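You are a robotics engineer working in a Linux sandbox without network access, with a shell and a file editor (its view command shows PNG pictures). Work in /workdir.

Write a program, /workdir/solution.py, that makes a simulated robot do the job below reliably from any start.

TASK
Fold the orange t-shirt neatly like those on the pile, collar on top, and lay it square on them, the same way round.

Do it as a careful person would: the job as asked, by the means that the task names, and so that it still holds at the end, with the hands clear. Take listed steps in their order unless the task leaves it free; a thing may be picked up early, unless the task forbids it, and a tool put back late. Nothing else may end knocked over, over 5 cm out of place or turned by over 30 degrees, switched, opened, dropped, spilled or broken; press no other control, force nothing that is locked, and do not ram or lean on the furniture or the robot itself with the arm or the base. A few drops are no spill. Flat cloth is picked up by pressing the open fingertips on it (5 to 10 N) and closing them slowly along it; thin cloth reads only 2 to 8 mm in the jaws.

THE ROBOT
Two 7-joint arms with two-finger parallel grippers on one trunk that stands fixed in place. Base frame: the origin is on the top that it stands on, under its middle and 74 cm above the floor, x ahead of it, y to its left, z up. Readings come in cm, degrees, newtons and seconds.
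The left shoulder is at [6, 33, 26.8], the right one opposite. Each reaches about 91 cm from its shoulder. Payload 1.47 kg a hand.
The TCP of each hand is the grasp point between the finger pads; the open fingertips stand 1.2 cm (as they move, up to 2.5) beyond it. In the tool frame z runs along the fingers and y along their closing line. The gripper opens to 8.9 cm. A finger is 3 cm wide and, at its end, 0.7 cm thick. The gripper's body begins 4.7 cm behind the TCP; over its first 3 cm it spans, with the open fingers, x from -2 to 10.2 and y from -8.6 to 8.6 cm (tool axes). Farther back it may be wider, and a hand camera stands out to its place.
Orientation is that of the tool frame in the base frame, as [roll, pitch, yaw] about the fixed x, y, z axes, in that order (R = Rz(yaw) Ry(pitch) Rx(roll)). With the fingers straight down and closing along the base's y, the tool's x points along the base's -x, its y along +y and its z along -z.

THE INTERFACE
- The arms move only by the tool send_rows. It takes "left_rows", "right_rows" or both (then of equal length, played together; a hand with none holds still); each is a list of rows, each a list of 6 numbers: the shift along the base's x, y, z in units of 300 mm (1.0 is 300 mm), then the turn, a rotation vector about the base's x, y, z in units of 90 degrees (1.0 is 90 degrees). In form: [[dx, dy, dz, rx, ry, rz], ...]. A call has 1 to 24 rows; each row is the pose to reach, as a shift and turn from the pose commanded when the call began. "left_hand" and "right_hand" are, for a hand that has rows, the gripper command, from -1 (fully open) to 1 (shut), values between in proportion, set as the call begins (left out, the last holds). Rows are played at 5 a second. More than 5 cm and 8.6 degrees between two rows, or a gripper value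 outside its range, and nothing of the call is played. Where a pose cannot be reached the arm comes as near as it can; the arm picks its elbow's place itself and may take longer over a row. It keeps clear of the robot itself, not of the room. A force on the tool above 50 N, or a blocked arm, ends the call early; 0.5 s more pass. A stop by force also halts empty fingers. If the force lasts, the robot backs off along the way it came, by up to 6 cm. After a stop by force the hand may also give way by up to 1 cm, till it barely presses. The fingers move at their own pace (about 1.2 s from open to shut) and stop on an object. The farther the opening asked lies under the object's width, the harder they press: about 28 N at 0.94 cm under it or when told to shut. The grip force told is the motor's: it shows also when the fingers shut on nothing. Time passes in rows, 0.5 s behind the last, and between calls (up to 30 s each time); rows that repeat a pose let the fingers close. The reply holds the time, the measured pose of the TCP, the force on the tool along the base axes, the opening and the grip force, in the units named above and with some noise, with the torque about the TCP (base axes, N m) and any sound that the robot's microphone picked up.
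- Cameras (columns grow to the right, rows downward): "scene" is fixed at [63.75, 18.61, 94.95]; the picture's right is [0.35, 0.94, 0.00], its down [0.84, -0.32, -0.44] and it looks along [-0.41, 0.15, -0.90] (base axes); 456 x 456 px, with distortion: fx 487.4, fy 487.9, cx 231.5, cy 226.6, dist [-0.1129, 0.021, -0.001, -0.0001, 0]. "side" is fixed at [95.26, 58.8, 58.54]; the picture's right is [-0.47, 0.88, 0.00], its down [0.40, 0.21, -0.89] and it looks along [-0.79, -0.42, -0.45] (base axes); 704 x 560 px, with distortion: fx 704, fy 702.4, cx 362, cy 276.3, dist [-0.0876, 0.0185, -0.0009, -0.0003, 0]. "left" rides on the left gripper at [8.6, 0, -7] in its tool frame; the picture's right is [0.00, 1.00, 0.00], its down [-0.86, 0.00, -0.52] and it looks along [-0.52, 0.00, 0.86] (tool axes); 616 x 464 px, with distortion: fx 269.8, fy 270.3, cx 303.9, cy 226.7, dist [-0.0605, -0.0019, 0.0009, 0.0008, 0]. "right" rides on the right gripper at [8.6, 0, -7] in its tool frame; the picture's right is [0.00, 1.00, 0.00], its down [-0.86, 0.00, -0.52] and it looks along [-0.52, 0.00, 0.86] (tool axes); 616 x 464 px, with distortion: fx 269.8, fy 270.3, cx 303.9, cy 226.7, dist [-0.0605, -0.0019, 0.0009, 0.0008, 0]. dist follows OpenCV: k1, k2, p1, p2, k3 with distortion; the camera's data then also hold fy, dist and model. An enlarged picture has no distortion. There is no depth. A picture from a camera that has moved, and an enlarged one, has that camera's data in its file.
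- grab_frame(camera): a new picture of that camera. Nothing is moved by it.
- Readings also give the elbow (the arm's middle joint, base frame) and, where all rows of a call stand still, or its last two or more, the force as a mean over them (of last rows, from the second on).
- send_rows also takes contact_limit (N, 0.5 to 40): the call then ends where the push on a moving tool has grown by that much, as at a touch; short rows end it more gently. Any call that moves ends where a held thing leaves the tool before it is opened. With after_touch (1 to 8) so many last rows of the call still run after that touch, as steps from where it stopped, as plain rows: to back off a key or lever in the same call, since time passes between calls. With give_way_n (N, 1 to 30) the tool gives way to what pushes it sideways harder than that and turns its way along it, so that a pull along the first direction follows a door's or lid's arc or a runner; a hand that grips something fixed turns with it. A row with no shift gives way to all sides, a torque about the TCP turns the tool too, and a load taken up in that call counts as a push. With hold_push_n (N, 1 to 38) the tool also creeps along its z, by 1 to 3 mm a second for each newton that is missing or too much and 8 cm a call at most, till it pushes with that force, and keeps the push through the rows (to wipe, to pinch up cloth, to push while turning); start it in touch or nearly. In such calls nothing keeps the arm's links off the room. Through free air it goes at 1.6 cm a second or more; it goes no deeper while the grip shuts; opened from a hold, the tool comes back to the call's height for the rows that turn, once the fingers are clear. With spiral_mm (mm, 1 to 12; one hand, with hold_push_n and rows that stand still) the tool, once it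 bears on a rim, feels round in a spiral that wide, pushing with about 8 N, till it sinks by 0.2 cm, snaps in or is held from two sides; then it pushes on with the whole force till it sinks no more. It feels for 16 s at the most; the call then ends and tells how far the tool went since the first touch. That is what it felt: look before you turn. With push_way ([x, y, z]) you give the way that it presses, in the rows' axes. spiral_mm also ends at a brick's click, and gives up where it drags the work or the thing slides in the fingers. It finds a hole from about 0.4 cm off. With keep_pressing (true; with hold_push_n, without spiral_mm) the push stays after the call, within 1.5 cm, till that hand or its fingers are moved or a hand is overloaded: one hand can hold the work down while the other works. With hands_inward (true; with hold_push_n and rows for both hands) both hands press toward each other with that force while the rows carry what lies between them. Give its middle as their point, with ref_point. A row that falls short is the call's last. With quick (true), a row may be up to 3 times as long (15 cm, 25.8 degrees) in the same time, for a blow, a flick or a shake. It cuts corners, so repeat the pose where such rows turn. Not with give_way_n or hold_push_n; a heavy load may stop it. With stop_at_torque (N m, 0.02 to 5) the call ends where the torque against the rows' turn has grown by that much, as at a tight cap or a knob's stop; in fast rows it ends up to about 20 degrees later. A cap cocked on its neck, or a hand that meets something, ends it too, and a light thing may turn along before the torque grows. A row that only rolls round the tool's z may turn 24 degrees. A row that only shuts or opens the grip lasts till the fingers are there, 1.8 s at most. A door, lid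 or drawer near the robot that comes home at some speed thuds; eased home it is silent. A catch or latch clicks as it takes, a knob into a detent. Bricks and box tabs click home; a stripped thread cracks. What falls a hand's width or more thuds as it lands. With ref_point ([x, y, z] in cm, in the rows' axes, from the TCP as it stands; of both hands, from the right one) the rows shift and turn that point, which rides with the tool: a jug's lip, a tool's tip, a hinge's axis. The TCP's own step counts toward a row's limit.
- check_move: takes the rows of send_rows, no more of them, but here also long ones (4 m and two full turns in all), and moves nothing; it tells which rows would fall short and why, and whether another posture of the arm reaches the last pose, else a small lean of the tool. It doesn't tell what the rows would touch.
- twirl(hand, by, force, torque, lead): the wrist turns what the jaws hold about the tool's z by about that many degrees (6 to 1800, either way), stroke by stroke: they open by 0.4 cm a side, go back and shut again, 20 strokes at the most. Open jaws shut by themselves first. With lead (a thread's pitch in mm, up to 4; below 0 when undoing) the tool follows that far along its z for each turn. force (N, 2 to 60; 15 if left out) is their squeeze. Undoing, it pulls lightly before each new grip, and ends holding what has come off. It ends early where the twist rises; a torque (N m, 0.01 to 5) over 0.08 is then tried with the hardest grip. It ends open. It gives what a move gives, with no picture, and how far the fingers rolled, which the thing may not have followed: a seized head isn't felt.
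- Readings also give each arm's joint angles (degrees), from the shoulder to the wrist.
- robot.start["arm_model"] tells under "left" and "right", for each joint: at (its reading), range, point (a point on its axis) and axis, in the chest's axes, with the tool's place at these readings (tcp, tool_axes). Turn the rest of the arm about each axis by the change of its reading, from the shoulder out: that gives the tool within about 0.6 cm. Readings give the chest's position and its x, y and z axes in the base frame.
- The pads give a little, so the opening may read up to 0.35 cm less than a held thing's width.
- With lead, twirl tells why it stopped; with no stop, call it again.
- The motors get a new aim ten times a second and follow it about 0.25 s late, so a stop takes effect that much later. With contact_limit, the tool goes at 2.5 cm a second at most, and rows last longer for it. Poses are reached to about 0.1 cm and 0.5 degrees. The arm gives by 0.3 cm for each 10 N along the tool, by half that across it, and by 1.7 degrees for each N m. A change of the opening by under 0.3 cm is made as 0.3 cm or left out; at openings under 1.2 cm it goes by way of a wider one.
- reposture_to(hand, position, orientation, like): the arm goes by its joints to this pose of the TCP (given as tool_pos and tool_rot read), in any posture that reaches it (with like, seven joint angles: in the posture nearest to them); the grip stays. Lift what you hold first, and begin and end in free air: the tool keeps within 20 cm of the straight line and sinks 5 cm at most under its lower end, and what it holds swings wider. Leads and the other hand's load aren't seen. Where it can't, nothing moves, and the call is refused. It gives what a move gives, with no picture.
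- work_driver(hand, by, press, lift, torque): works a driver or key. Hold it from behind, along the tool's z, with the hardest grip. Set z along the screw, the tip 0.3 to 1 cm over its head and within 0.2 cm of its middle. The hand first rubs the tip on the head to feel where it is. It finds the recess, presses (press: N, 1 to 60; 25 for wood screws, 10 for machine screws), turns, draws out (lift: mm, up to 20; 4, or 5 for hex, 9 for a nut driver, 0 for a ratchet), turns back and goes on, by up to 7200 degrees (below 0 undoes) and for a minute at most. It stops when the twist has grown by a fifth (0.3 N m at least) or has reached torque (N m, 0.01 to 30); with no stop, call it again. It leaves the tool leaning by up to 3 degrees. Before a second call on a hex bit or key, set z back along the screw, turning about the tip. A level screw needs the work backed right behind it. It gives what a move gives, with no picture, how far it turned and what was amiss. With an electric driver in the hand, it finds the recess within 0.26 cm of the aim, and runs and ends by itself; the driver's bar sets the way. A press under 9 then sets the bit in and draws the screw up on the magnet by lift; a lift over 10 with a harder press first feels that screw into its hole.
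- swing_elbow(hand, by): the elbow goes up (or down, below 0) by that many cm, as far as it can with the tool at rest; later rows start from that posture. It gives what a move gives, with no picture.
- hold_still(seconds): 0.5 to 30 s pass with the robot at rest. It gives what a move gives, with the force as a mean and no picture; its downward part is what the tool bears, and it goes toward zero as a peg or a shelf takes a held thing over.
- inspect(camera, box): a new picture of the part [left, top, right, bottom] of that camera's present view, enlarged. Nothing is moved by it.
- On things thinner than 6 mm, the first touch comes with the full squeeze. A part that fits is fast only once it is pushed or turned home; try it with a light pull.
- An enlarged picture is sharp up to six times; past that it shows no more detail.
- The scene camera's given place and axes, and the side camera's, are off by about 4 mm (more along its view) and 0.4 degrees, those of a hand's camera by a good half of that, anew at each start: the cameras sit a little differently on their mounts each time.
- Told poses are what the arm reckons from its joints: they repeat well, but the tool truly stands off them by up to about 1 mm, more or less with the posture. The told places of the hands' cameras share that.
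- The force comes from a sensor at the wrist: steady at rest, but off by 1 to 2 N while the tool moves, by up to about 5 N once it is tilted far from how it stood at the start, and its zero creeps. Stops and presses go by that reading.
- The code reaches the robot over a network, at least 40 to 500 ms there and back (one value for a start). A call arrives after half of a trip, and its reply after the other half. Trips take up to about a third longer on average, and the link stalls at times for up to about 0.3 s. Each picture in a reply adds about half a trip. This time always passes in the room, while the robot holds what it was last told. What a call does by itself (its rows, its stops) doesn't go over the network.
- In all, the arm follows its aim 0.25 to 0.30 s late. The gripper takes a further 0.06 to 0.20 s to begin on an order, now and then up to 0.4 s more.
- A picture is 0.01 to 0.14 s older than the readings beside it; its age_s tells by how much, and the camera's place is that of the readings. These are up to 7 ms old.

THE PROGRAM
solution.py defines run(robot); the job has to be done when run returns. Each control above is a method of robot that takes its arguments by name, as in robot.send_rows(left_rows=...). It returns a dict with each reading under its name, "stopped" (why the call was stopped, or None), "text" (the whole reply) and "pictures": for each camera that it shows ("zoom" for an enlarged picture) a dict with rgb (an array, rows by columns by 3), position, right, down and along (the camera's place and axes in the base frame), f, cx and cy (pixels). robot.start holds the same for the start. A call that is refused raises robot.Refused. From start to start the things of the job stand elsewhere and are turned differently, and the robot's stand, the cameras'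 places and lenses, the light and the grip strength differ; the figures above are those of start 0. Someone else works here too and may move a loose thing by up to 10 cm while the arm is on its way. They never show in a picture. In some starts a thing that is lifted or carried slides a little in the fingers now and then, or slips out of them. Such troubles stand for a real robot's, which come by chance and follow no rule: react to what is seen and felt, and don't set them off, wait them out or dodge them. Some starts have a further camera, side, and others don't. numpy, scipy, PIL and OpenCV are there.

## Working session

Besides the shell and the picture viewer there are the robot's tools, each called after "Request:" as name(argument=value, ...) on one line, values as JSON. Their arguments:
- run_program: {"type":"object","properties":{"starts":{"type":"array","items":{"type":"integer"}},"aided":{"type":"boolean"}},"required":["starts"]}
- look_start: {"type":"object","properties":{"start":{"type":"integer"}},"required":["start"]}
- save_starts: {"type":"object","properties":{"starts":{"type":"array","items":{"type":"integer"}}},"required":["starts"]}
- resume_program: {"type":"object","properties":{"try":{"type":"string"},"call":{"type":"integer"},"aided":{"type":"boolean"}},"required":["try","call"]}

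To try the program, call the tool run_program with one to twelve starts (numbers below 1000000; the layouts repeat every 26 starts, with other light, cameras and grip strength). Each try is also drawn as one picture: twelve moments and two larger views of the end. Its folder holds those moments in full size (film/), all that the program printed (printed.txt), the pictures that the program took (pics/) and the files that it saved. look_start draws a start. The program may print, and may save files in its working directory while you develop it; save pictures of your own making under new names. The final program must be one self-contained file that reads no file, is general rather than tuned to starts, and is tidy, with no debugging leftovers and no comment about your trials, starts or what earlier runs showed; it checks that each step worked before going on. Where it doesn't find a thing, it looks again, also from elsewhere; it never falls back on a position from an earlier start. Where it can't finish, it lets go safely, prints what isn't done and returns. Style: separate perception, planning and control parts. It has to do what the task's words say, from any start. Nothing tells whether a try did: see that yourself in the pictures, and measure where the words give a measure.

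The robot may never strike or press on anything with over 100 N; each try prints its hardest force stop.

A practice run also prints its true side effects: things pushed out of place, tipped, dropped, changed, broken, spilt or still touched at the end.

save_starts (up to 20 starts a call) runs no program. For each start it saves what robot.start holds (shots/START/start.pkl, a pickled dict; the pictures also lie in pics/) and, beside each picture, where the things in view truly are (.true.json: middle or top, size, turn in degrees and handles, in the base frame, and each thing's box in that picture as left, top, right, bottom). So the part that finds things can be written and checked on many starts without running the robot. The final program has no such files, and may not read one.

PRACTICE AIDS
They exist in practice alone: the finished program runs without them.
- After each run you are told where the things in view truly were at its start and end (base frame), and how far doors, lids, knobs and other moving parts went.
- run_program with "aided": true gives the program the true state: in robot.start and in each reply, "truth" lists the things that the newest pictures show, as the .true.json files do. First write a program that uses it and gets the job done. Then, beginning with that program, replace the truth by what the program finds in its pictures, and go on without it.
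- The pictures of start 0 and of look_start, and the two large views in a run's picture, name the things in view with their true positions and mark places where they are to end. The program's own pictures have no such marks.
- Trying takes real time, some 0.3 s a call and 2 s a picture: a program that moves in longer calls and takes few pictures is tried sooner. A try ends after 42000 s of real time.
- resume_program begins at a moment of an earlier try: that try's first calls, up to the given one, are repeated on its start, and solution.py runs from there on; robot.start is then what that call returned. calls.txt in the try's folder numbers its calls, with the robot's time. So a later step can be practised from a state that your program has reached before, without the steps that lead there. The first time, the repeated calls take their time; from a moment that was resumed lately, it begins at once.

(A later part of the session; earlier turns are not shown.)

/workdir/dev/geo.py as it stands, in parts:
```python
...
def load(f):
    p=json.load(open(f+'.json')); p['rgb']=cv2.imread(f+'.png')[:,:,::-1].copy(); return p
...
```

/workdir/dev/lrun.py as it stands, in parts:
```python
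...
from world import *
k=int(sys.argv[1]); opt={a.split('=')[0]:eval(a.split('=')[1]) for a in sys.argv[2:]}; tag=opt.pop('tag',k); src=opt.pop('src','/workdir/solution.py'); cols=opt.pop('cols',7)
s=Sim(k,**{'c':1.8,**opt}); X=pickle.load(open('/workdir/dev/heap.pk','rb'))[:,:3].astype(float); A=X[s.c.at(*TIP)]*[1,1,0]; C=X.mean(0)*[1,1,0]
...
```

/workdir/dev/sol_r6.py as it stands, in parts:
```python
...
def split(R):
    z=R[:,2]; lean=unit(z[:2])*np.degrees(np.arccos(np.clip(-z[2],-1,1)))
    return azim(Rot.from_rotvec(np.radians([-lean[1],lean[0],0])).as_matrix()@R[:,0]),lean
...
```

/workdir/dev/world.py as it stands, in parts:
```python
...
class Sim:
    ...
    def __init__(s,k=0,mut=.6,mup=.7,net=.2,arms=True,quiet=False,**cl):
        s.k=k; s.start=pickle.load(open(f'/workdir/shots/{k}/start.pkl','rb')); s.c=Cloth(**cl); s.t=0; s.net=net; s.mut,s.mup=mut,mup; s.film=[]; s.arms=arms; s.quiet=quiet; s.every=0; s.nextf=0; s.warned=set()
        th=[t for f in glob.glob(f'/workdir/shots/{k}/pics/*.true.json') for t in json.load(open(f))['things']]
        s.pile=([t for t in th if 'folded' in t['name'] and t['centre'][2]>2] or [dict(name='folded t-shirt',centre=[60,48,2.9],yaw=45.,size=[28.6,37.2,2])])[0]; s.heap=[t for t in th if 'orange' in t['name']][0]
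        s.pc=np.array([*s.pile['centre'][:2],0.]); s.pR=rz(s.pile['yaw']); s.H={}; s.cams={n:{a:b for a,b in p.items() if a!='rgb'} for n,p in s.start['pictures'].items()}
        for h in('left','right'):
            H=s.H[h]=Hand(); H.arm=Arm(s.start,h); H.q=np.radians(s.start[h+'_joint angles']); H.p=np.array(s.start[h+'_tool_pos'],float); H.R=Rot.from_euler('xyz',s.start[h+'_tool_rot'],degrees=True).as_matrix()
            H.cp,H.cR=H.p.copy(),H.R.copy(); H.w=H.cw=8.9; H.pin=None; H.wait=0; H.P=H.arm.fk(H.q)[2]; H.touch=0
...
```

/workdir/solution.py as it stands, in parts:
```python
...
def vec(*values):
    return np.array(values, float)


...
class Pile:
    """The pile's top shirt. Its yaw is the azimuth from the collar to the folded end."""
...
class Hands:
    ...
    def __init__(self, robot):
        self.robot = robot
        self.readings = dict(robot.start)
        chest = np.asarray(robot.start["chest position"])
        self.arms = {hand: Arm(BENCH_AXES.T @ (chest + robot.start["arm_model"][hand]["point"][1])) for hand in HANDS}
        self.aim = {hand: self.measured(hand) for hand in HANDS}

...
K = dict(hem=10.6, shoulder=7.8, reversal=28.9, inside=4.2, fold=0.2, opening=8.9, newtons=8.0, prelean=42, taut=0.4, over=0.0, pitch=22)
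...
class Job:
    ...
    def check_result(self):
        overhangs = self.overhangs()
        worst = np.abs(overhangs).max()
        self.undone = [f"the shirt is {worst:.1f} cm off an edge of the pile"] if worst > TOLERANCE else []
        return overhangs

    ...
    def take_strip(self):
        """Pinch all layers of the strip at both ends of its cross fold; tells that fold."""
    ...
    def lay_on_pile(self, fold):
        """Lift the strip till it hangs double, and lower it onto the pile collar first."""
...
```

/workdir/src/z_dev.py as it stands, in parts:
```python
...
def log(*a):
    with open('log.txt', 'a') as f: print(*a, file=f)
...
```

View /workdir/out/a.png

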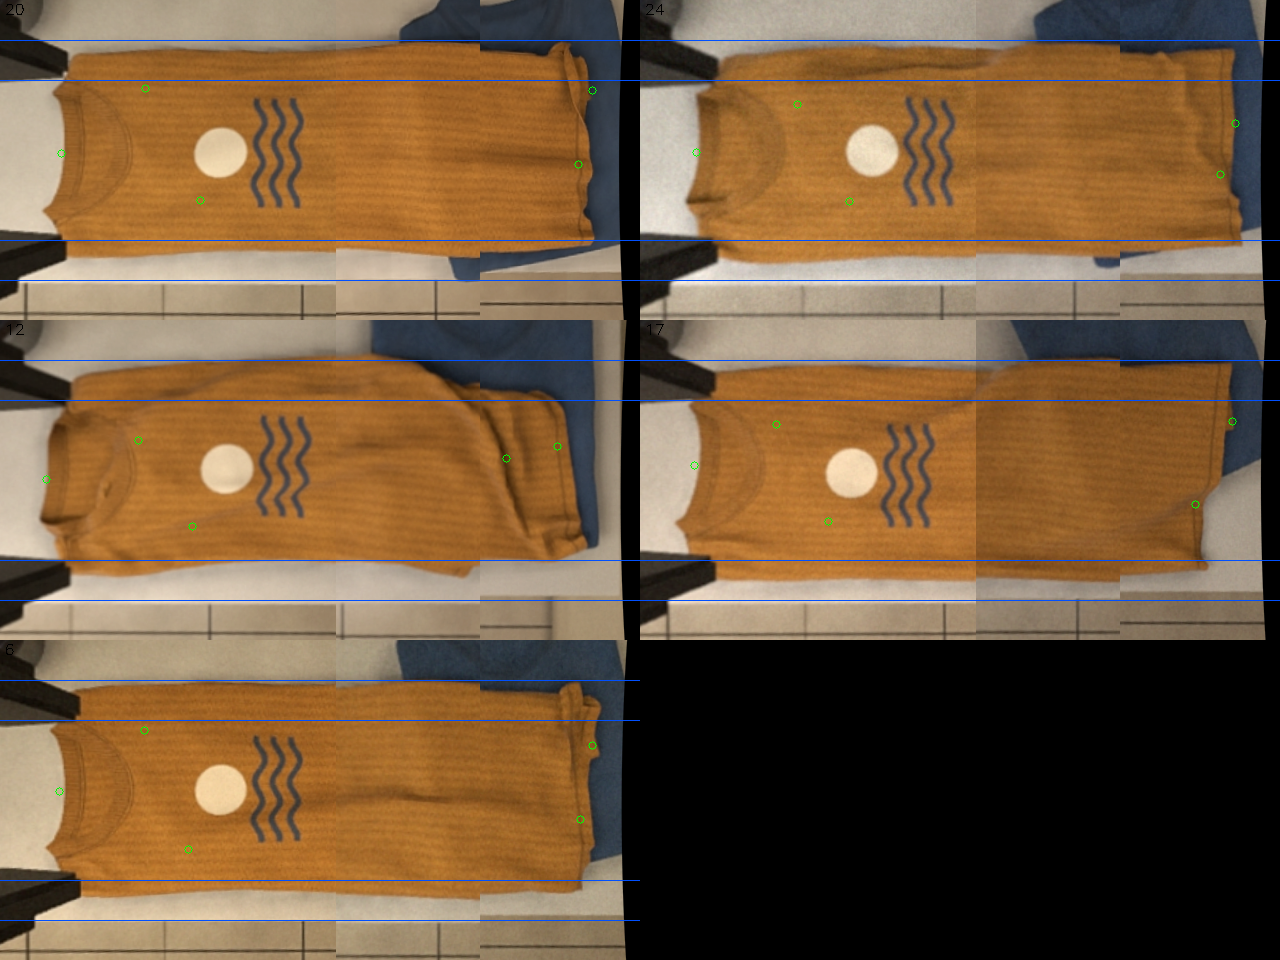

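View /workdir/runs/018_start12/film.png

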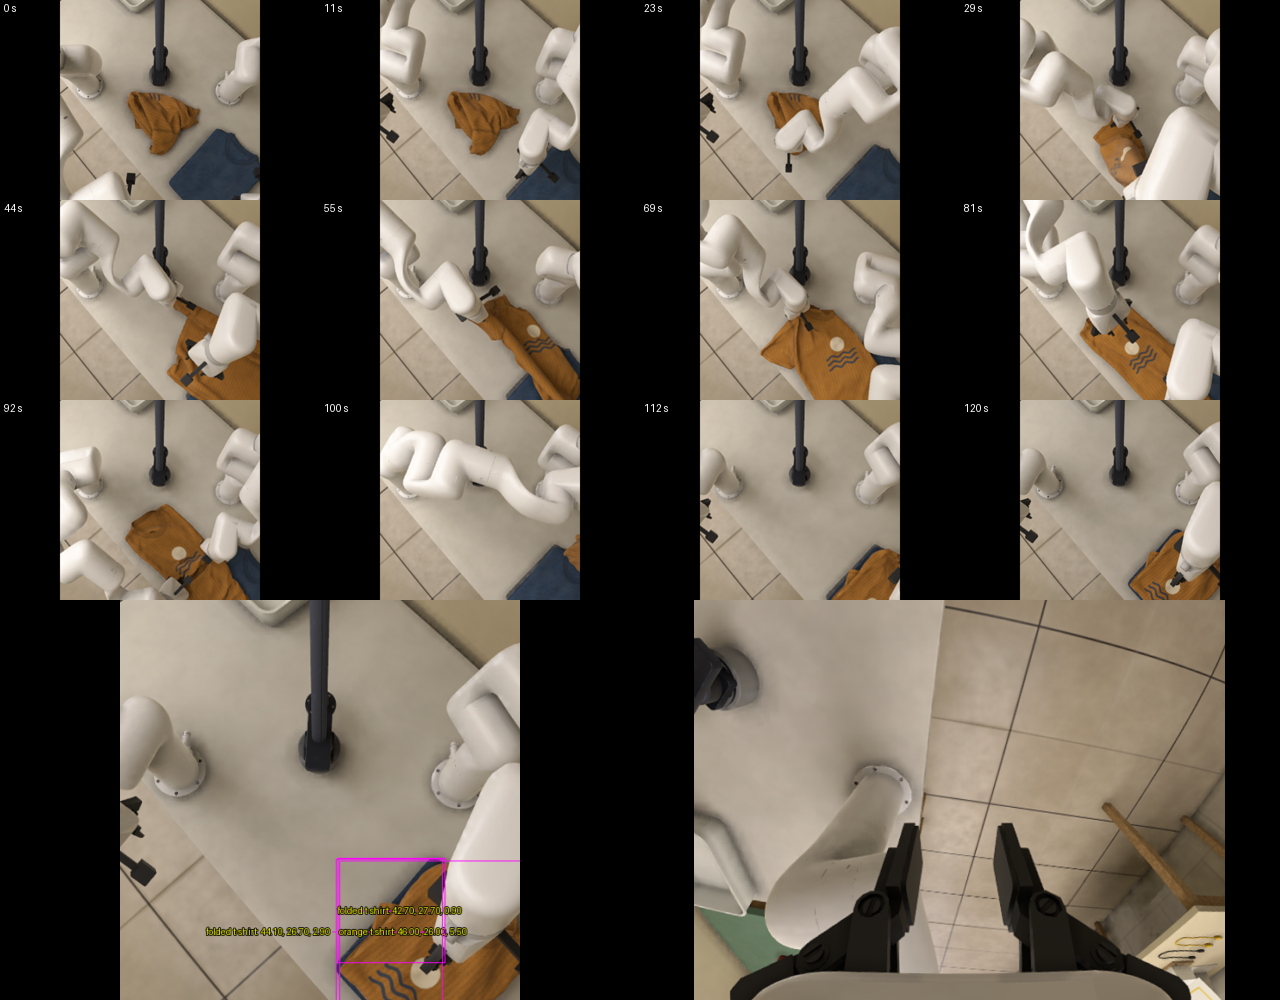

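```bash
cd /workdir && cut -c1-210 runs/018_start12/log.txt | sed -n 12,70p; ls runs/018_start12/pics runs/018_start12/film; cat dev/stage.py
```

```text
   > track_pile Pile [11.9, 61.1] 2.2 27.4x35.3
t=13.8 take_sleeves/take_loose_sleeve/survey | l [5.2,59.1,48.8] L17 F[0.2,-0.4,0.1] w8.88 el-30 j7 -32 | r [41.0,0.0,36.0] L0 F[0.0,0.0,0.0] w8.88 el10 j7 -62 
   look left  own [[20.7,22.3,0.1],[9.2,21.6,1.8],[25.9,24.3,0.1],[12.9,-0.6,0.1]] neck [-0.4,21.4,1.3] top 8.3 size None
   > find_loose_sleeve Grip [25.6, 21.3] 73
t=16.9 take_sleeves/take_loose_sleeve | l [25.6,21.5,25.1] L0 F[0.1,0.1,-0.3] w8.88 el-16 j7 80 
   look left  own [[20.7,22.3,0.1],[9.2,21.6,1.8],[25.9,24.3,0.1],[12.9,-0.6,0.1]] neck [-0.4,21.4,1.3] top 8.3 size None
   > find_loose_sleeve Grip [24.8, 21.6] 46
t=18.9 take_sleeves/take_loose_sleeve/pinch/pinch/press | l [25.1,21.8,2.8] L0 F[-1.3,1.0,8.7] w6.07 el-6 j7 57 
t=23.1 take_sleeves/take_loose_sleeve/pinch/pinch | l [24.8,21.7,5.4] L0 F[0.1,0.2,-0.3] w0.6 el-8 j7 56 
t=26.1 take_sleeves | l [26.0,37.8,52.0] L3 F[0.1,-0.1,-1.3] w0.6 el-10 j7 58 | r [16.8,4.9,32.8] L17 F[-0.1,-0.7,-0.3] w8.88 el4 j7 -37 
   look right  own [[22.3,26.0,0.1],[19.7,25.9,4.6],[27.9,39.6,48.2],[11.7,14.1,0.7]] neck [25.6,41.4,15.5] top 52.1 size None
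   > find_trailing_sleeve Grip [12.4, 16.9] 82
t=29.3 take_sleeves/take/pinch/pinch/press | r [12.3,17.0,2.5] L0 F[-0.1,-2.0,6.6] w5.04 el27 j7 43 
t=32.7 take_sleeves/take/pinch/pinch | r [12.4,16.9,5.3] L0 F[0.4,0.1,-0.4] w0.32 el26 j7 36 
t=38.5 spread_hem | l [-9.8,71.9,27.2] L0 F[0.1,-0.3,-0.6] w0.6 el-20 j7 29 | r [5.8,13.9,27.1] L15 F[-0.6,-0.2,-1.1] w0.32 el24 j7 -6 
t=39.9 spread_hem | l [-11.6,71.5,14.0] L0 F[0.4,0.4,-0.3] w0.6 el-17 j7 23 | r [4.0,13.5,14.1] L17 F[-0.8,-0.5,-0.9] w0.32 el24 j7 -12 
t=43.6 spread_hem/release | l [18.1,38.0,30.8] L17 F[-0.2,-0.4,0.0] w6.05 el-30 j7 -18 
   look left  own [[27.3,34.5,0.2],[16.8,77.2,2.3],[-12.5,74.2,0.2],[4.5,11.2,12.6]] neck [-7.6,42.9,0.2] top 13.8 size None top [11.7,61.0] 2 low [9.8,59.9] 1
   > find_hem Grip [24.5, 45.0] 7
t=45.6 spread_hem/take/pinch/pinch/press | l [24.5,45.1,6.4] L0 F[-1.3,-0.0,3.7] w5.04 el-7 j7 -16 
t=46.6 spread_hem/take/pinch/pinch/press | l [24.6,45.1,6.3] L0 F[-1.5,-0.1,4.8] w5.08 el-7 j7 -16 
t=49.6 spread_hem/take/pinch/pinch | l [24.5,45.1,9.0] L0 F[0.3,0.7,-0.8] w0.21 el-9 j7 -16 
t=55.2 spread_shoulder | l [14.8,71.2,24.9] L0 F[0.1,-0.1,-0.5] w0.16 el-9 j7 34 | r [14.8,15.0,21.9] L9 F[-0.3,-0.3,-0.6] w0.32 el25 j7 -82 
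t=58.1 spread_shoulder | l [35.0,71.2,7.1] L0 F[-0.2,-0.2,-0.4] w0.16 el4 j7 45 | r [35.0,15.0,4.0] L0 F[-0.5,0.2,0.1] w0.32 el29 j7 -98 
t=61.3 spread_shoulder/release | r [18.0,16.1,28.8] L17 F[0.0,-0.8,-0.5] w5.04 el19 j7 -15 
   look right  own [[21.2,68.9,4.1],[3.1,65.3,4.7],[2.8,40.2,0.1],[38.0,15.5,0.5]] neck [3.7,17.4,2.2] top 8.7 size None top [11.7,61.0] 2 low [9.8,59.9] 1
   > find_shoulder Grip [13.0, 12.6] 80
t=63.8 spread_shoulder/take/pinch/pinch/press | r [12.9,12.7,2.5] L0 F[1.2,-2.8,10.5] w5.15 el29 j7 50 
t=65.3 spread_shoulder/take/pinch/pinch/press | r [12.9,12.7,2.5] L0 F[0.1,-0.4,5.0] w5.04 el29 j7 49 
t=68.8 spread_shoulder/take/pinch/pinch | r [13.0,12.6,5.4] L0 F[-0.1,-0.1,-0.2] w0.37 el22 j7 24 
t=74.7 tuck_sides | l [4.4,71.8,31.6] L0 F[-0.1,-0.4,-1.0] w0.16 el-15 j7 26 | r [4.1,9.5,28.8] L28 F[-0.8,-0.6,-1.6] w0.37 el19 j7 -6 
t=77.8 tuck_sides | l [29.9,71.8,7.2] L0 F[-0.1,-0.3,-0.3] w0.16 el2 j7 41 | r [30.9,9.5,3.4] L0 F[-1.2,0.4,1.5] w0.37 el23 j7 -24 
t=81.4 tuck_sides/release | l [20.0,48.2,40.8] L17 F[0.3,-0.1,-0.4] w4.53 el-20 j7 74 | r [20.0,21.1,38.9] L17 F[-0.1,-0.6,-0.3] w4.49 el15 j7 -12 
   look left  own [[15.8,69.7,4.1],[17.3,63.3,4.1],[25.8,24.1,0.1],[15.1,17.3,1.4]] neck [19.9,5.8,0.7] top 7.8 size None top [11.7,61.0] 2 low [9.8,59.9] 1
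   look right  own [[15.8,69.7,4.1],[17.3,63.3,4.1],[25.8,24.1,0.1],[15.1,17.3,1.4]] neck [19.9,5.8,0.7] top 7.8 size None top [11.7,61.0] 2 low [9.8,59.9] 1
   > find_cross_fold Fold [17.3, 40.9] yaw 92.8 width 25.9
t=85.1 take_strip/pinch_layers/press | l [8.6,40.5,1.7] L0 F[-1.3,-1.9,8.1] w8.99 el-15 j7 158 | r [24.6,41.3,2.5] L38 F[-1.5,-2.3,2.8] w8.92 el38 j7 -117 
t=86.1 take_strip/pinch_layers/press | r [24.6,41.4,2.4] L38 F[-1.5,-2.6,4.5] w8.97 el38 j7 -117 
t=87.1 take_strip/pinch_layers/press | r [24.6,41.4,2.4] L38 F[-1.1,-3.7,6.8] w8.97 el38 j7 -117 
t=91.1 take_strip/pinch_layers | l [8.7,40.6,2.9] L1 F[-0.4,-0.1,7.4] w0.71 el-17 j7 159 | r [24.7,41.7,3.4] L38 F[-1.0,1.8,8.7] w0.55 el38 j7 -117 
t=92.2 take_strip/pinch_layers | l [8.5,40.5,5.7] L0 F[0.2,-0.2,-1.0] w0.69 el-20 j7 160 | r [24.7,41.2,5.7] L38 F[-1.1,-1.4,-1.6] w0.53 el38 j7 -115 
t=96.2 lay_on_pile | l [8.6,35.6,40.0] L1 F[0.2,0.4,-1.5] w0.69 el-31 j7 167 | r [25.2,36.0,39.5] L38 F[-1.3,-1.3,-1.9] w0.53 el35 j7 -96 
t=100.2 lay_on_pile | l [-6.9,69.1,40.0] L1 F[0.1,0.1,-1.4] w0.64 el-25 j7 29 | r [-6.1,52.3,39.5] L45 F[-0.7,-1.4,-1.5] w0.48 el18 j7 39 
   look left  own [[-2.6,63.3,11.2],[-3.3,57.8,14.9],[-4.4,64.8,16.2],[-7.2,60.0,13.0]] neck [-10.3,63.7,2.9] top 41.1 size None top [11.7,61.2] 3 low [9.8,60.0] 1
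   > track_pile Pile [11.5, 61.4] 2.5 27.4x35.3
t=105.6 lay_on_pile | l [26.2,70.7,8.4] L20 F[-1.2,0.5,0.5] w0.64 el6 j7 43 | r [27.0,54.0,8.0] L43 F[-1.8,-2.2,-0.7] w0.48 el40 j7 -5 
t=109.3 lay_on_pile/release | l [28.8,70.6,15.9] L16 F[0.3,0.3,-0.6] w3.96 el5 j7 44 | r [27.1,29.0,30.0] L43 F[-0.8,-1.9,-1.5] w4.0 el42 j7 9 
t=111.7 check_result/overhangs | l [11.6,54.9,41.1] L15 F[0.1,-0.1,-0.6] w3.96 el-27 j7 73 | r [41.0,-0.5,35.6] L1 F[-0.1,-0.1,0.1] w4.0 el40 j7 -7 
   look left  own [[1.6,62.6,4.6],[4.9,57.9,4.5],[5.9,65.5,5.0],[4.0,61.4,5.7]] neck [-6.8,63.2,6.6] top 8.8 size None top [11.7,61.2] 3 low [9.8,60.0] 1
   > find_overhangs [1.6, 0.7, 1.0, 2.0]
   > plan_return -11.0 0.9
t=117.1 return_pile/push_pile | l [10.5,67.9,15.2] L1 F[0.4,0.1,-0.9] w8.88 el-5 j7 22 
t=119.3 return_pile/overhangs | l [12.2,43.9,41.2] L15 F[-0.1,-0.1,-0.9] w8.88 el-28 j7 87 | r [41.0,-0.5,35.6] L1 F[-0.1,-0.0,0.1] w4.0 el40 j7 -7 
   look left  own [[2.1,51.3,4.6],[5.6,46.7,4.5],[6.5,54.3,5.0],[4.7,50.2,5.7]] neck [-6.2,51.7,6.7] top 8.8 size None top [12.3,50.1] 4 low [10.6,49.8] 3
   > find_overhangs [1.5, 0.8, 1.1, 1.7]
   > plan_return 0.2 0.0
real 3273
runs/018_start12/film:
00_0s.png
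01_11s.png
02_23s.png
03_29s.png
04_44s.png
05_55s.png
06_69s.png
07_81s.png
08_92s.png
09_100s.png
10_112s.png
11_120s.png

runs/018_start12/pics:
000_left.json
000_left.png
000_right.json
000_right.png
000_scene.json
000_scene.png
000_side.json
000_side.png
002_left.json
002_left.png
005_left.json
005_left.png
009_left.json
009_left.png
011_left.json
011_left.png
014_left.json
014_left.png
019_right.json
019_right.png
028_left.json
028_left.png
038_right.json
038_right.png
048_left.json
048_left.png
049_right.json
049_right.png
060_side.json
060_side.png
061_left.json
061_left.png
067_left.json
067_left.png
071_left.json
071_left.png
# the picture that a finder used, mapped on the bench with its grip: stage.py finder round starts...
import sys,re; sys.path.insert(0,'dev')
from pt import *
def ortho(p,u0,u1,v0,v1,S,z):
    u,v=np.meshgrid(np.arange(u0,u1,1/S),np.arange(v0,v1,1/S),indexing='ij'); c,r_=project(p,np.stack([u,v,u*0+z],-1))
    return cv2.remap(p['rgb'],c,r_,cv2.INTER_LINEAR)[:,:,::-1].copy()
name=sys.argv[1]; box={'find_shoulder':(-4,40,2,42),'find_hem':(-2,42,18,68),'find_trailing_sleeve':(-8,32,8,58),'find_loose_sleeve':(-8,40,-6,58)}[name]; I=[]
for k in sys.argv[3:]:
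    d=f'runs/{sys.argv[2]}_start{k}'; L=[l for l in open(d+'/log.txt')]
    for i in [n for n,l in enumerate(L) if '> '+name in l]:
        cam=[l for l in L[:i] if 'look ' in l][-1].split()[1]; n=sum('look '+cam in l for l in L[:i]); S=9
        im=ortho(pic(d,cam,n),*box,S,.5); im=np.clip(im.astype(float)*215/np.percentile(im[...,2],97),0,255).astype(np.uint8); px=lambda q:(int((q[1]-box[2])*S),int((q[0]-box[0])*S))
        m=re.search(r'own (\[\[.*\]\]) neck (\[[^\]]*\])',L[i-1])
        if m:
            for q in eval(m[1])+[eval(m[2])]: cv2.circle(im,px(q),4,(0,255,0),1)
        m=re.search(r'Grip (\[.*\]) (-?\d+)',L[i])
        if m:
            g=np.array(eval(m[1])); a=float(m[2])
            for s in(-1,1): cv2.line(im,px(g+s*2.5*heading(a+90)-1.5*heading(a)),px(g+s*2.5*heading(a+90)+1.5*heading(a)),(255,0,0),2)
        cv2.putText(im,k,(4,14),0,.5,(0,0,0),1); I.append(im)
n=min(4,len(I))
while len(I)%n: I.append(I[0]*0)
cv2.imwrite('out/a.png',np.vstack([np.hstack(I[i:i+n]) for i in range(0,len(I),n)]))
```

```bash
cd /workdir && for d in runs/015_* runs/017_* runs/018_*; do echo -n "$d: "; grep -E "pinch/pinch \||pinch_layers \|" $d/log.txt | sed -E 's/^t=[0-9.]+ ([a-z_]+)[a-z_/]* \|/\1/; s/ L[0-9]+ F\[[^]]*\]//g; s/ el-?[0-9]+ j7 -?[0-9]+//g; s/\[[-0-9.]+,[-0-9.]+,([-0-9.]+)\]/z\1/g' | tr '\n' ';' | sed 's/take_sleeves/S/g; s/spread_hem/HEM/g; s/spread_shoulder/SH/g; s/take_strip/X/g'; echo; done; python3 dev/stage.py find_hem 018 20 24 12 17 6; cp out/a.png out/b.png;  python3 dev/stage.py find_shoulder 018 20 24 12 17 6
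```

```text
runs/015_start1: X l z2.9 w0.8 | r z3.5 w0.77 ;X l z5.8 w0.8 | r z6.3 w0.72 ;
runs/015_start2: 
runs/015_start20: X l z2.9 w0.72 | r z3.4 w0.67 ;X l z5.8 w0.72 | r z6.1 w0.64 ;
runs/015_start24: X l z2.9 w0.71 | r z2.9 w0.53 ;X l z5.6 w0.69 | r z5.5 w0.53 ;
runs/015_start4: X l z2.9 w0.72 | r z3.1 w0.64 ;X l z5.8 w0.72 | r z5.7 w0.64 ;
runs/017_start13: X l z3.0 w0.62 | r z3.4 w0.82 ;X l z5.7 w0.62 | r z5.8 w0.74 ;
runs/017_start2: X l z2.9 w0.73 | r z3.5 w0.73 ;X l z5.9 w0.73 | r z6.1 w0.73 ;
runs/017_start20: 
runs/017_start5: X l z3.0 w0.8 | r z3.3 w0.71 ;X l z5.7 w0.71 | r z5.6 w0.71 ;
runs/017_start9: X l z3.0 w0.79 | r z3.3 w0.68 ;X l z5.6 w0.76 | r z5.8 w0.68 ;
runs/018_start12: S l z5.4 w0.6 ;S r z5.3 w0.32 ;HEM l z9.0 w0.21 ;SH r z5.4 w0.37 ;X l z2.9 w0.71 | r z3.4 w0.55 ;X l z5.7 w0.69 | r z5.7 w0.53 ;
runs/018_start17: S l z5.4 w0.68 ;S r z5.2 w0.23 ;HEM l z5.3 w0.42 ;SH r z5.3 w0.42 ;X l z3.0 w0.76 | r z3.5 w0.68 ;X l z5.6 w0.76 | r z6.1 w0.68 ;
runs/018_start20: fetch_pile l z5.3 w0.61 ;S l z5.2 w0.56 ;S r z5.2 w0.24 ;HEM l z5.2 w0.35 ;SH r z5.2 w0.48 ;X l z3.0 w0.72 | r z3.5 w0.67 ;X l z5.8 w0.72 | r z6.1 w0.67 ;
runs/018_start24: fetch_pile l z5.4 w0.48 ;S l z5.2 w0.48 ;S r z5.1 w0.28 ;HEM l z5.3 w0.37 ;SH r z5.3 w0.39 ;X l z2.9 w0.76 | r z3.3 w0.71 ;X l z5.8 w0.69 | r z5.9 w0.64 ;
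runs/018_start6: S l z5.4 w0.75 ;S r z5.2 w0.24 ;HEM l z5.3 w0.37 ;SH r z5.3 w0.37 ;X l z3.0 w0.75 | r z3.5 w0.75 ;X l z5.6 w0.71 | r z6.0 w0.71 ;
```

View /workdir/out/b.png

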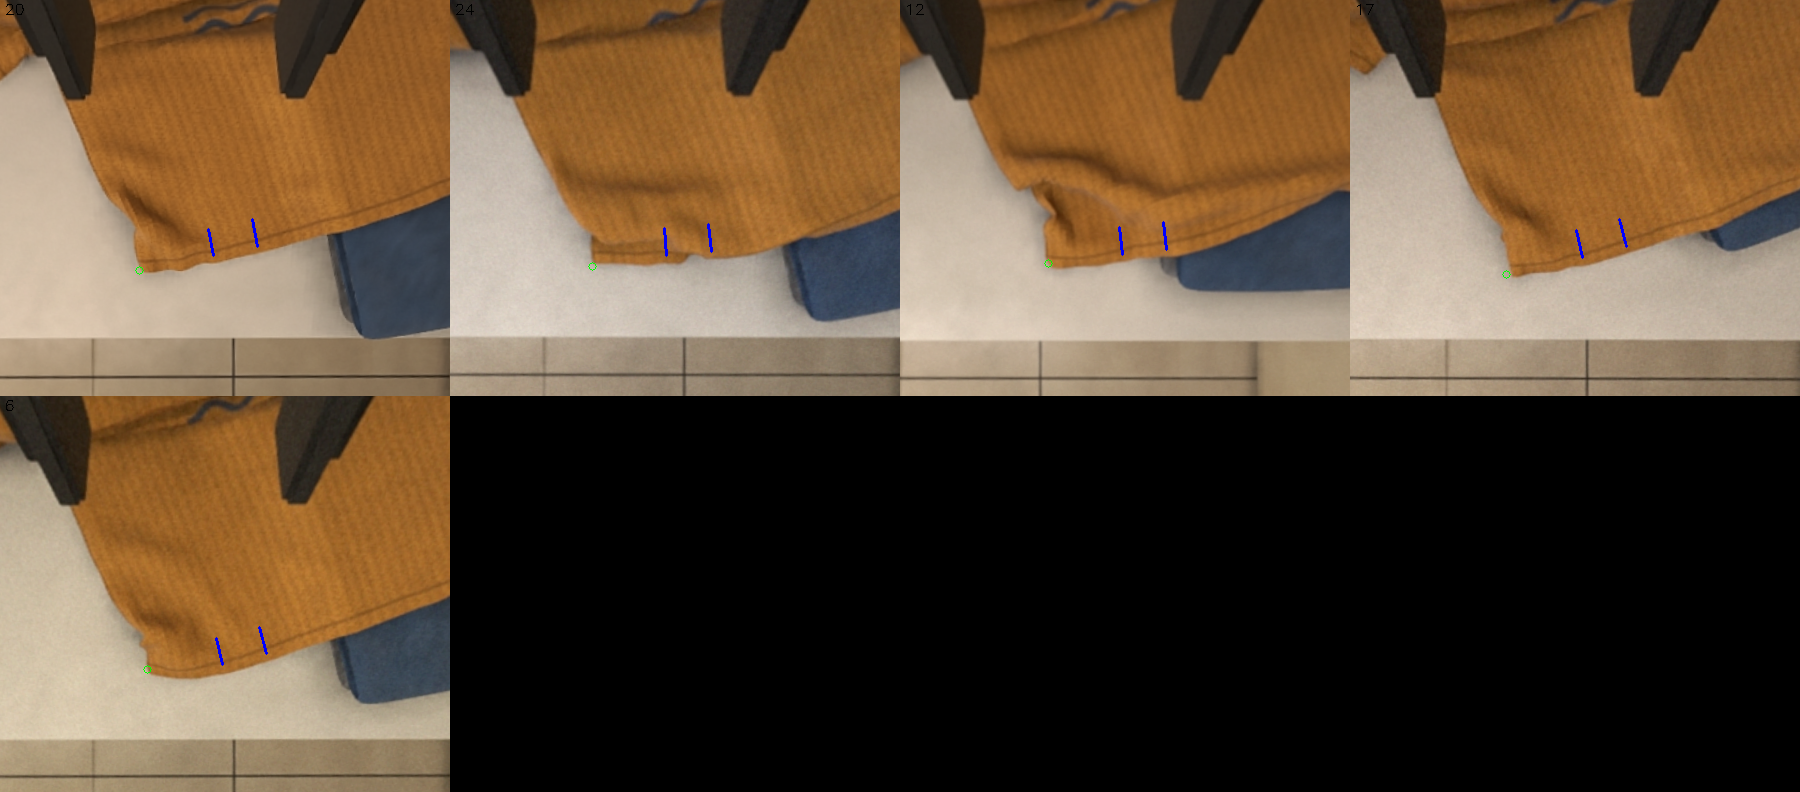

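View /workdir/out/a.png

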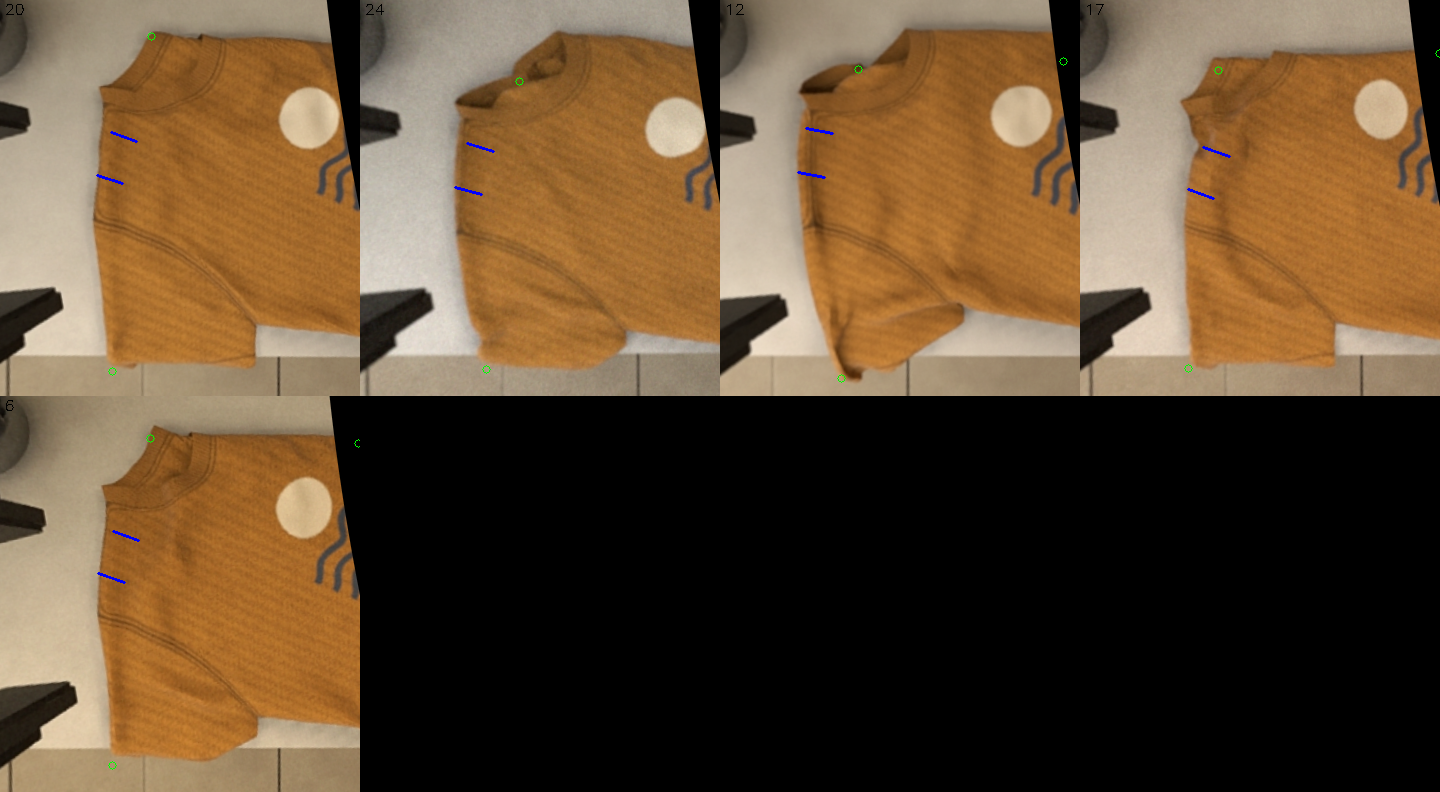

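```bash
cd /workdir && sed -n 30,52p runs/018_start6/calls.txt | cut -c1-160; grep -n "tuck_sides/release" -A8 runs/018_start6/log.txt | cut -c1-220; for d in runs/011_* runs/015_* runs/017_*; do echo -n "$d: "; grep -E "spread_hem" $d/log.txt | tail -1 | cut -c1-120; done; grep -H "^real" runs/01[2-8]*/log.txt
```

```text
30 69.0 s send_rows
31 73.4 s send_rows
32 79.1 s send_rows
33 82.9 s send_rows
34 86.9 s send_rows
35 87.1 s grab_frame
36 87.5 s grab_frame
37 90.2 s send_rows
38 91.2 s send_rows
39 95.2 s send_rows
40 96.3 s send_rows
41 99.5 s send_rows
42 103.5 s send_rows
43 103.8 s grab_frame
44 104.1 s grab_frame
45 108.6 s send_rows
46 112.3 s send_rows
47 114.9 s send_rows
48 115.1 s grab_frame
49 120.1 s send_rows
50 121.5 s send_rows
51 121.8 s grab_frame
44:t=86.9 tuck_sides/release | l [20.0,48.1,40.8] L17 F[-0.1,0.2,0.2] w4.49 el-19 j7 67 | r [20.0,21.1,38.8] L17 F[-0.0,0.8,0.3] w4.45 el12 j7 -17 
45-   look left  own [[22.4,72.5,4.1],[13.2,74.1,4.1],[26.2,23.6,0.1],[11.3,18.1,0.5]] neck [18.9,7.4,0.2] top 6.6 size None top [11.5,65.5] 13 low [10.0,65.4] 10
46-   look right  own [[22.4,72.5,4.1],[13.2,74.1,4.1],[26.2,23.6,0.1],[11.3,18.1,0.5]] neck [18.9,7.4,0.2] top 6.6 size None top [11.5,65.5] 13 low [10.0,65.4] 10
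47-   > find_cross_fold Fold [18.4, 41.6] yaw 90.6 width 26.2
48-t=90.2 take_strip/pinch_layers/press | l [9.8,41.5,1.6] L0 F[-3.7,-0.7,9.2] w8.91 el-14 j7 157 | r [25.3,41.7,2.6] L42 F[1.8,-2.5,5.4] w8.87 el41 j7 -114 
49-t=91.2 take_strip/pinch_layers/press | r [25.3,41.8,2.6] L42 F[1.5,-3.0,6.7] w8.87 el41 j7 -114 
50-t=95.2 take_strip/pinch_layers | l [9.9,41.6,3.0] L0 F[0.8,-0.8,8.3] w0.75 el-15 j7 152 | r [25.3,41.9,3.5] L42 F[1.7,-3.0,9.0] w0.75 el41 j7 -114 
51-t=96.3 take_strip/pinch_layers | l [9.8,41.5,5.6] L0 F[-0.2,-0.1,-0.3] w0.71 el-17 j7 147 | r [25.4,41.7,6.0] L42 F[1.7,-0.7,-0.6] w0.71 el41 j7 -112 
52-t=99.5 lay_on_pile | l [9.3,36.5,39.7] L0 F[-0.3,-0.1,-0.6] w0.71 el-26 j7 147 | r [26.0,36.6,39.5] L42 F[1.3,-0.4,-1.1] w0.71 el37 j7 -94 
runs/011_start0: t=46.3 spread_hem/grip/pinch | l [24.7,44.1,5.2] L0 off0.1 F[0.0,0.0,-0.1] w0.41 el-8 
runs/011_start13: t=48.2 spread_hem/grip/pinch | l [23.9,43.2,5.2] L0 off0.1 F[-0.3,0.1,-0.1] w0.35 el-9 
runs/011_start16: t=44.2 spread_hem/grip/pinch | l [24.8,44.3,5.3] L0 off0.1 F[0.2,0.2,0.0] w0.47 el-7 
runs/011_start17: t=45.8 spread_hem/grip/pinch | l [25.5,44.1,5.3] L0 off0.0 F[0.0,-0.6,-0.1] w0.61 el-7 
runs/011_start3: t=50.1 spread_hem/grip/pinch | l [25.2,42.0,5.3] L0 off0.1 F[-0.6,-0.1,-0.3] w0.52 el-8 
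runs/011_start5: t=43.2 spread_hem/grip/pinch | l [25.4,43.6,5.3] L0 off0.1 F[-0.2,0.1,-0.4] w0.36 el-9 
runs/011_start7: t=46.8 spread_hem/grip/pinch | l [24.4,43.5,5.4] L0 off0.1 F[0.3,0.1,-0.4] w0.36 el-8 
runs/011_start9: t=44.7 spread_hem/grip/pinch | l [25.1,42.6,5.2] L0 off0.2 F[-0.1,0.1,-0.5] w0.43 el-8 
runs/015_start1: t=40.3 spread_hem/grip/pinch | l [24.3,44.1,5.2] L0 F[-0.1,-0.3,-0.2] w0.35 el-8 j7 6 
runs/015_start2: runs/015_start20: t=47.3 spread_hem/grip/pinch | l [23.9,44.7,5.3] L0 F[-0.1,-0.0,0.3] w0.35 el-8 j7 5 
runs/015_start24: t=48.9 spread_hem/grip/pinch | l [24.3,43.3,5.2] L0 F[-0.1,0.3,0.1] w0.37 el-8 j7 -0 
runs/015_start4: t=51.6 spread_hem/grip/pinch | l [25.8,43.7,5.3] L0 F[-0.1,0.1,-0.4] w0.49 el-8 j7 2 
runs/017_start13: t=51.3 spread_hem/grip/pinch | l [23.4,45.0,5.2] L0 F[-0.3,-0.0,-0.1] w0.43 el-9 j7 1 
runs/017_start2: t=43.5 spread_hem/grip/pinch | l [25.5,43.3,5.1] L0 F[-0.1,-0.0,0.1] w0.41 el-8 j7 2 
runs/017_start20: runs/017_start5: t=44.6 spread_hem/grip/pinch | l [25.3,43.7,5.2] L0 F[-0.2,-0.1,-0.4] w0.36 el-9 j7 9 
runs/017_start9: t=42.6 spread_hem/grip/pinch | l [24.8,42.8,5.3] L0 F[0.0,-0.1,0.2] w0.4 el-8 j7 7 
runs/012_start3/log.txt:real 28
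runs/013_start3/log.txt:real 31
runs/014_start9/log.txt:real 168
runs/015_start1/log.txt:real 2920
runs/015_start2/log.txt:real 54
runs/015_start20/log.txt:real 3779
runs/015_start24/log.txt:real 3565
runs/015_start4/log.txt:real 3310
runs/017_start13/log.txt:real 4228
runs/017_start2/log.txt:real 3458
runs/017_start20/log.txt:real 589
runs/017_start5/log.txt:real 3656
runs/017_start9/log.txt:real 3406
runs/018_start12/log.txt:real 3273
runs/018_start17/log.txt:real 3368
runs/018_start20/log.txt:real 3802
runs/018_start24/log.txt:real 3731
runs/018_start6/log.txt:real 3341
```

```bash
cd /workdir && cp -r src src_r18 && cat >> src/z_dev.py <<'E'
RESUME = None
if RESUME:
    class _Shim:
        def __init__(s, r): s.start = {**RESUME['start'], **r.start}; s.Refused = r.Refused; s.send_rows = r.send_rows; s.grab_frame = r.grab_frame
    def run(robot):
        K.update(RESUME['K']); log('resume', RESUME['K']); job = Job(_Shim(robot)); p = RESUME['pile']; job.pile = job.home = Pile(vec(*p[:2]), *p[2:])
        try: exec(RESUME['code'])
        except Exception: log(traceback.format_exc()); traceback.print_exc()
        print(RESUME['K'], job.undone); log('real', round(time.time() - _t0))
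E
cat > dev/res.py <<'E'
# res.py RUN key=value...: solution.py for a resume at the strip
import pickle,glob,sys,re,numpy as np
run=sys.argv[1]; k=int(run.split('start')[1]); K={a.split('=')[0]:eval(a.split('=',1)[1]) for a in sys.argv[2:]}
code=K.pop('code','job.lay_on_pile(job.take_strip()); job.check_result()')
s=''.join(open(f).read() for f in sorted(glob.glob('/workdir/src/[a-z]_*.py')))
st=pickle.load(open(f'/workdir/shots/{k}/start.pkl','rb')); L=open(f'/workdir/runs/{run}/log.txt').read(); L=L[:L.index('take_sleeves')]
m=re.findall(r'Pile \[([-\d.]+), ([-\d.]+)\] ([-\d.]+) ([\d.]+)x([\d.]+)',L)[-1]
R=dict(K=K,code=code,pile=[float(x) for x in m],start={'chest position':list(st['chest position']),'arm_model':{h:{'point':np.array(st['arm_model'][h]['point']).tolist()} for h in('left','right')}})
s=s.replace('RESUME = None',f'RESUME = {R}'); compile(s,'s','exec'); open('/workdir/solution.py','w').write(s); print(K)
E
python3 dev/res.py 018_start6 inside=5.4 taut=1.6; tail -8 solution.py | cut -c1-300
```

```text
{'inside': 5.4, 'taut': 1.6}
if RESUME:
    class _Shim:
        def __init__(s, r): s.start = {**RESUME['start'], **r.start}; s.Refused = r.Refused; s.send_rows = r.send_rows; s.grab_frame = r.grab_frame
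    def run(robot):
        K.update(RESUME['K']); log('resume', RESUME['K']); job = Job(_Shim(robot)); p = RESUME['pile']; job.pile = job.home = Pile(vec(*p[:2]), *p[2:])
        try: exec(RESUME['code'])
        except Exception: log(traceback.format_exc()); traceback.print_exc()
        print(RESUME['K'], job.undone); log('real', round(time.time() - _t0))
```

Request:
resume_program(try="018_start6", call=34, aided=true)

```text
start 6: the program ran to its end; ended at 115 s after 13 calls; force stops 0; side effects: ts pile was pushed out of place; picture: runs/019_start6/film.png
truly, at the start (base frame, cm): orange t-shirt middle [37.6, 19.8, 2.8], its own corners (two of the hem, then the upper outer ends) [[47.4, 19.4, 0.1], [39.6, 28.1, 1.8], [52.2, 16.7, 0.1], [24.7, 11.1, 0.1]], the middle of its top edge [33.5, 35.3, 1.3], 18% lying open; folded t-shirt middle [60.8, 46.3, 2.9], turned 40.0 degrees; folded t-shirt middle [60.7, 48.5, 0.9], turned 38.0 degrees
truly, at the end (base frame, cm): orange t-shirt middle [56.6, 38.4, 5.4], its own corners (two of the hem, then the upper outer ends) [[40.2, 40.0, 4.4], [47.9, 53.9, 4.3], [52.2, 46.1, 5.5], [47.9, 43.8, 5.5]], the middle of its top edge [42.6, 48.2, 4.1], 27% lying open; folded t-shirt middle [54.5, 38.2, 2.9], turned 58.0 degrees; folded t-shirt middle [53.3, 39.2, 0.9], turned 55.0 degrees
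{'inside': 5.4, 'taut': 1.6} []
```

```bash
cd /workdir; python3 dev/res.py 018_start6 inside=6.4 taut=1.6
```

```text
{'inside': 6.4, 'taut': 1.6}
```

Request:
resume_program(try="018_start6", call=34, aided=true)

```text
start 6: the program ran to its end; ended at 113 s after 12 calls; force stops 0; side effects: ts pile was pushed out of place; picture: runs/020_start6/film.png
truly, at the start (base frame, cm): orange t-shirt middle [37.6, 19.8, 2.8], its own corners (two of the hem, then the upper outer ends) [[47.4, 19.4, 0.1], [39.6, 28.1, 1.8], [52.2, 16.7, 0.1], [24.7, 11.1, 0.1]], the middle of its top edge [33.5, 35.3, 1.3], 18% lying open; folded t-shirt middle [60.8, 46.3, 2.9], turned 40.0 degrees; folded t-shirt middle [60.7, 48.5, 0.9], turned 38.0 degrees
truly, at the end (base frame, cm): orange t-shirt middle [56.3, 38.2, 5.4], its own corners (two of the hem, then the upper outer ends) [[43.5, 40.1, 5.0], [47.8, 53.3, 4.3], [53.0, 45.8, 5.0], [47.6, 44.7, 5.4]], the middle of its top edge [42.4, 48.3, 4.1], 28% lying open; folded t-shirt middle [54.5, 38.2, 2.9], turned 58.0 degrees; folded t-shirt middle [53.3, 39.2, 0.9], turned 55.0 degrees
{'inside': 6.4, 'taut': 1.6} []
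```

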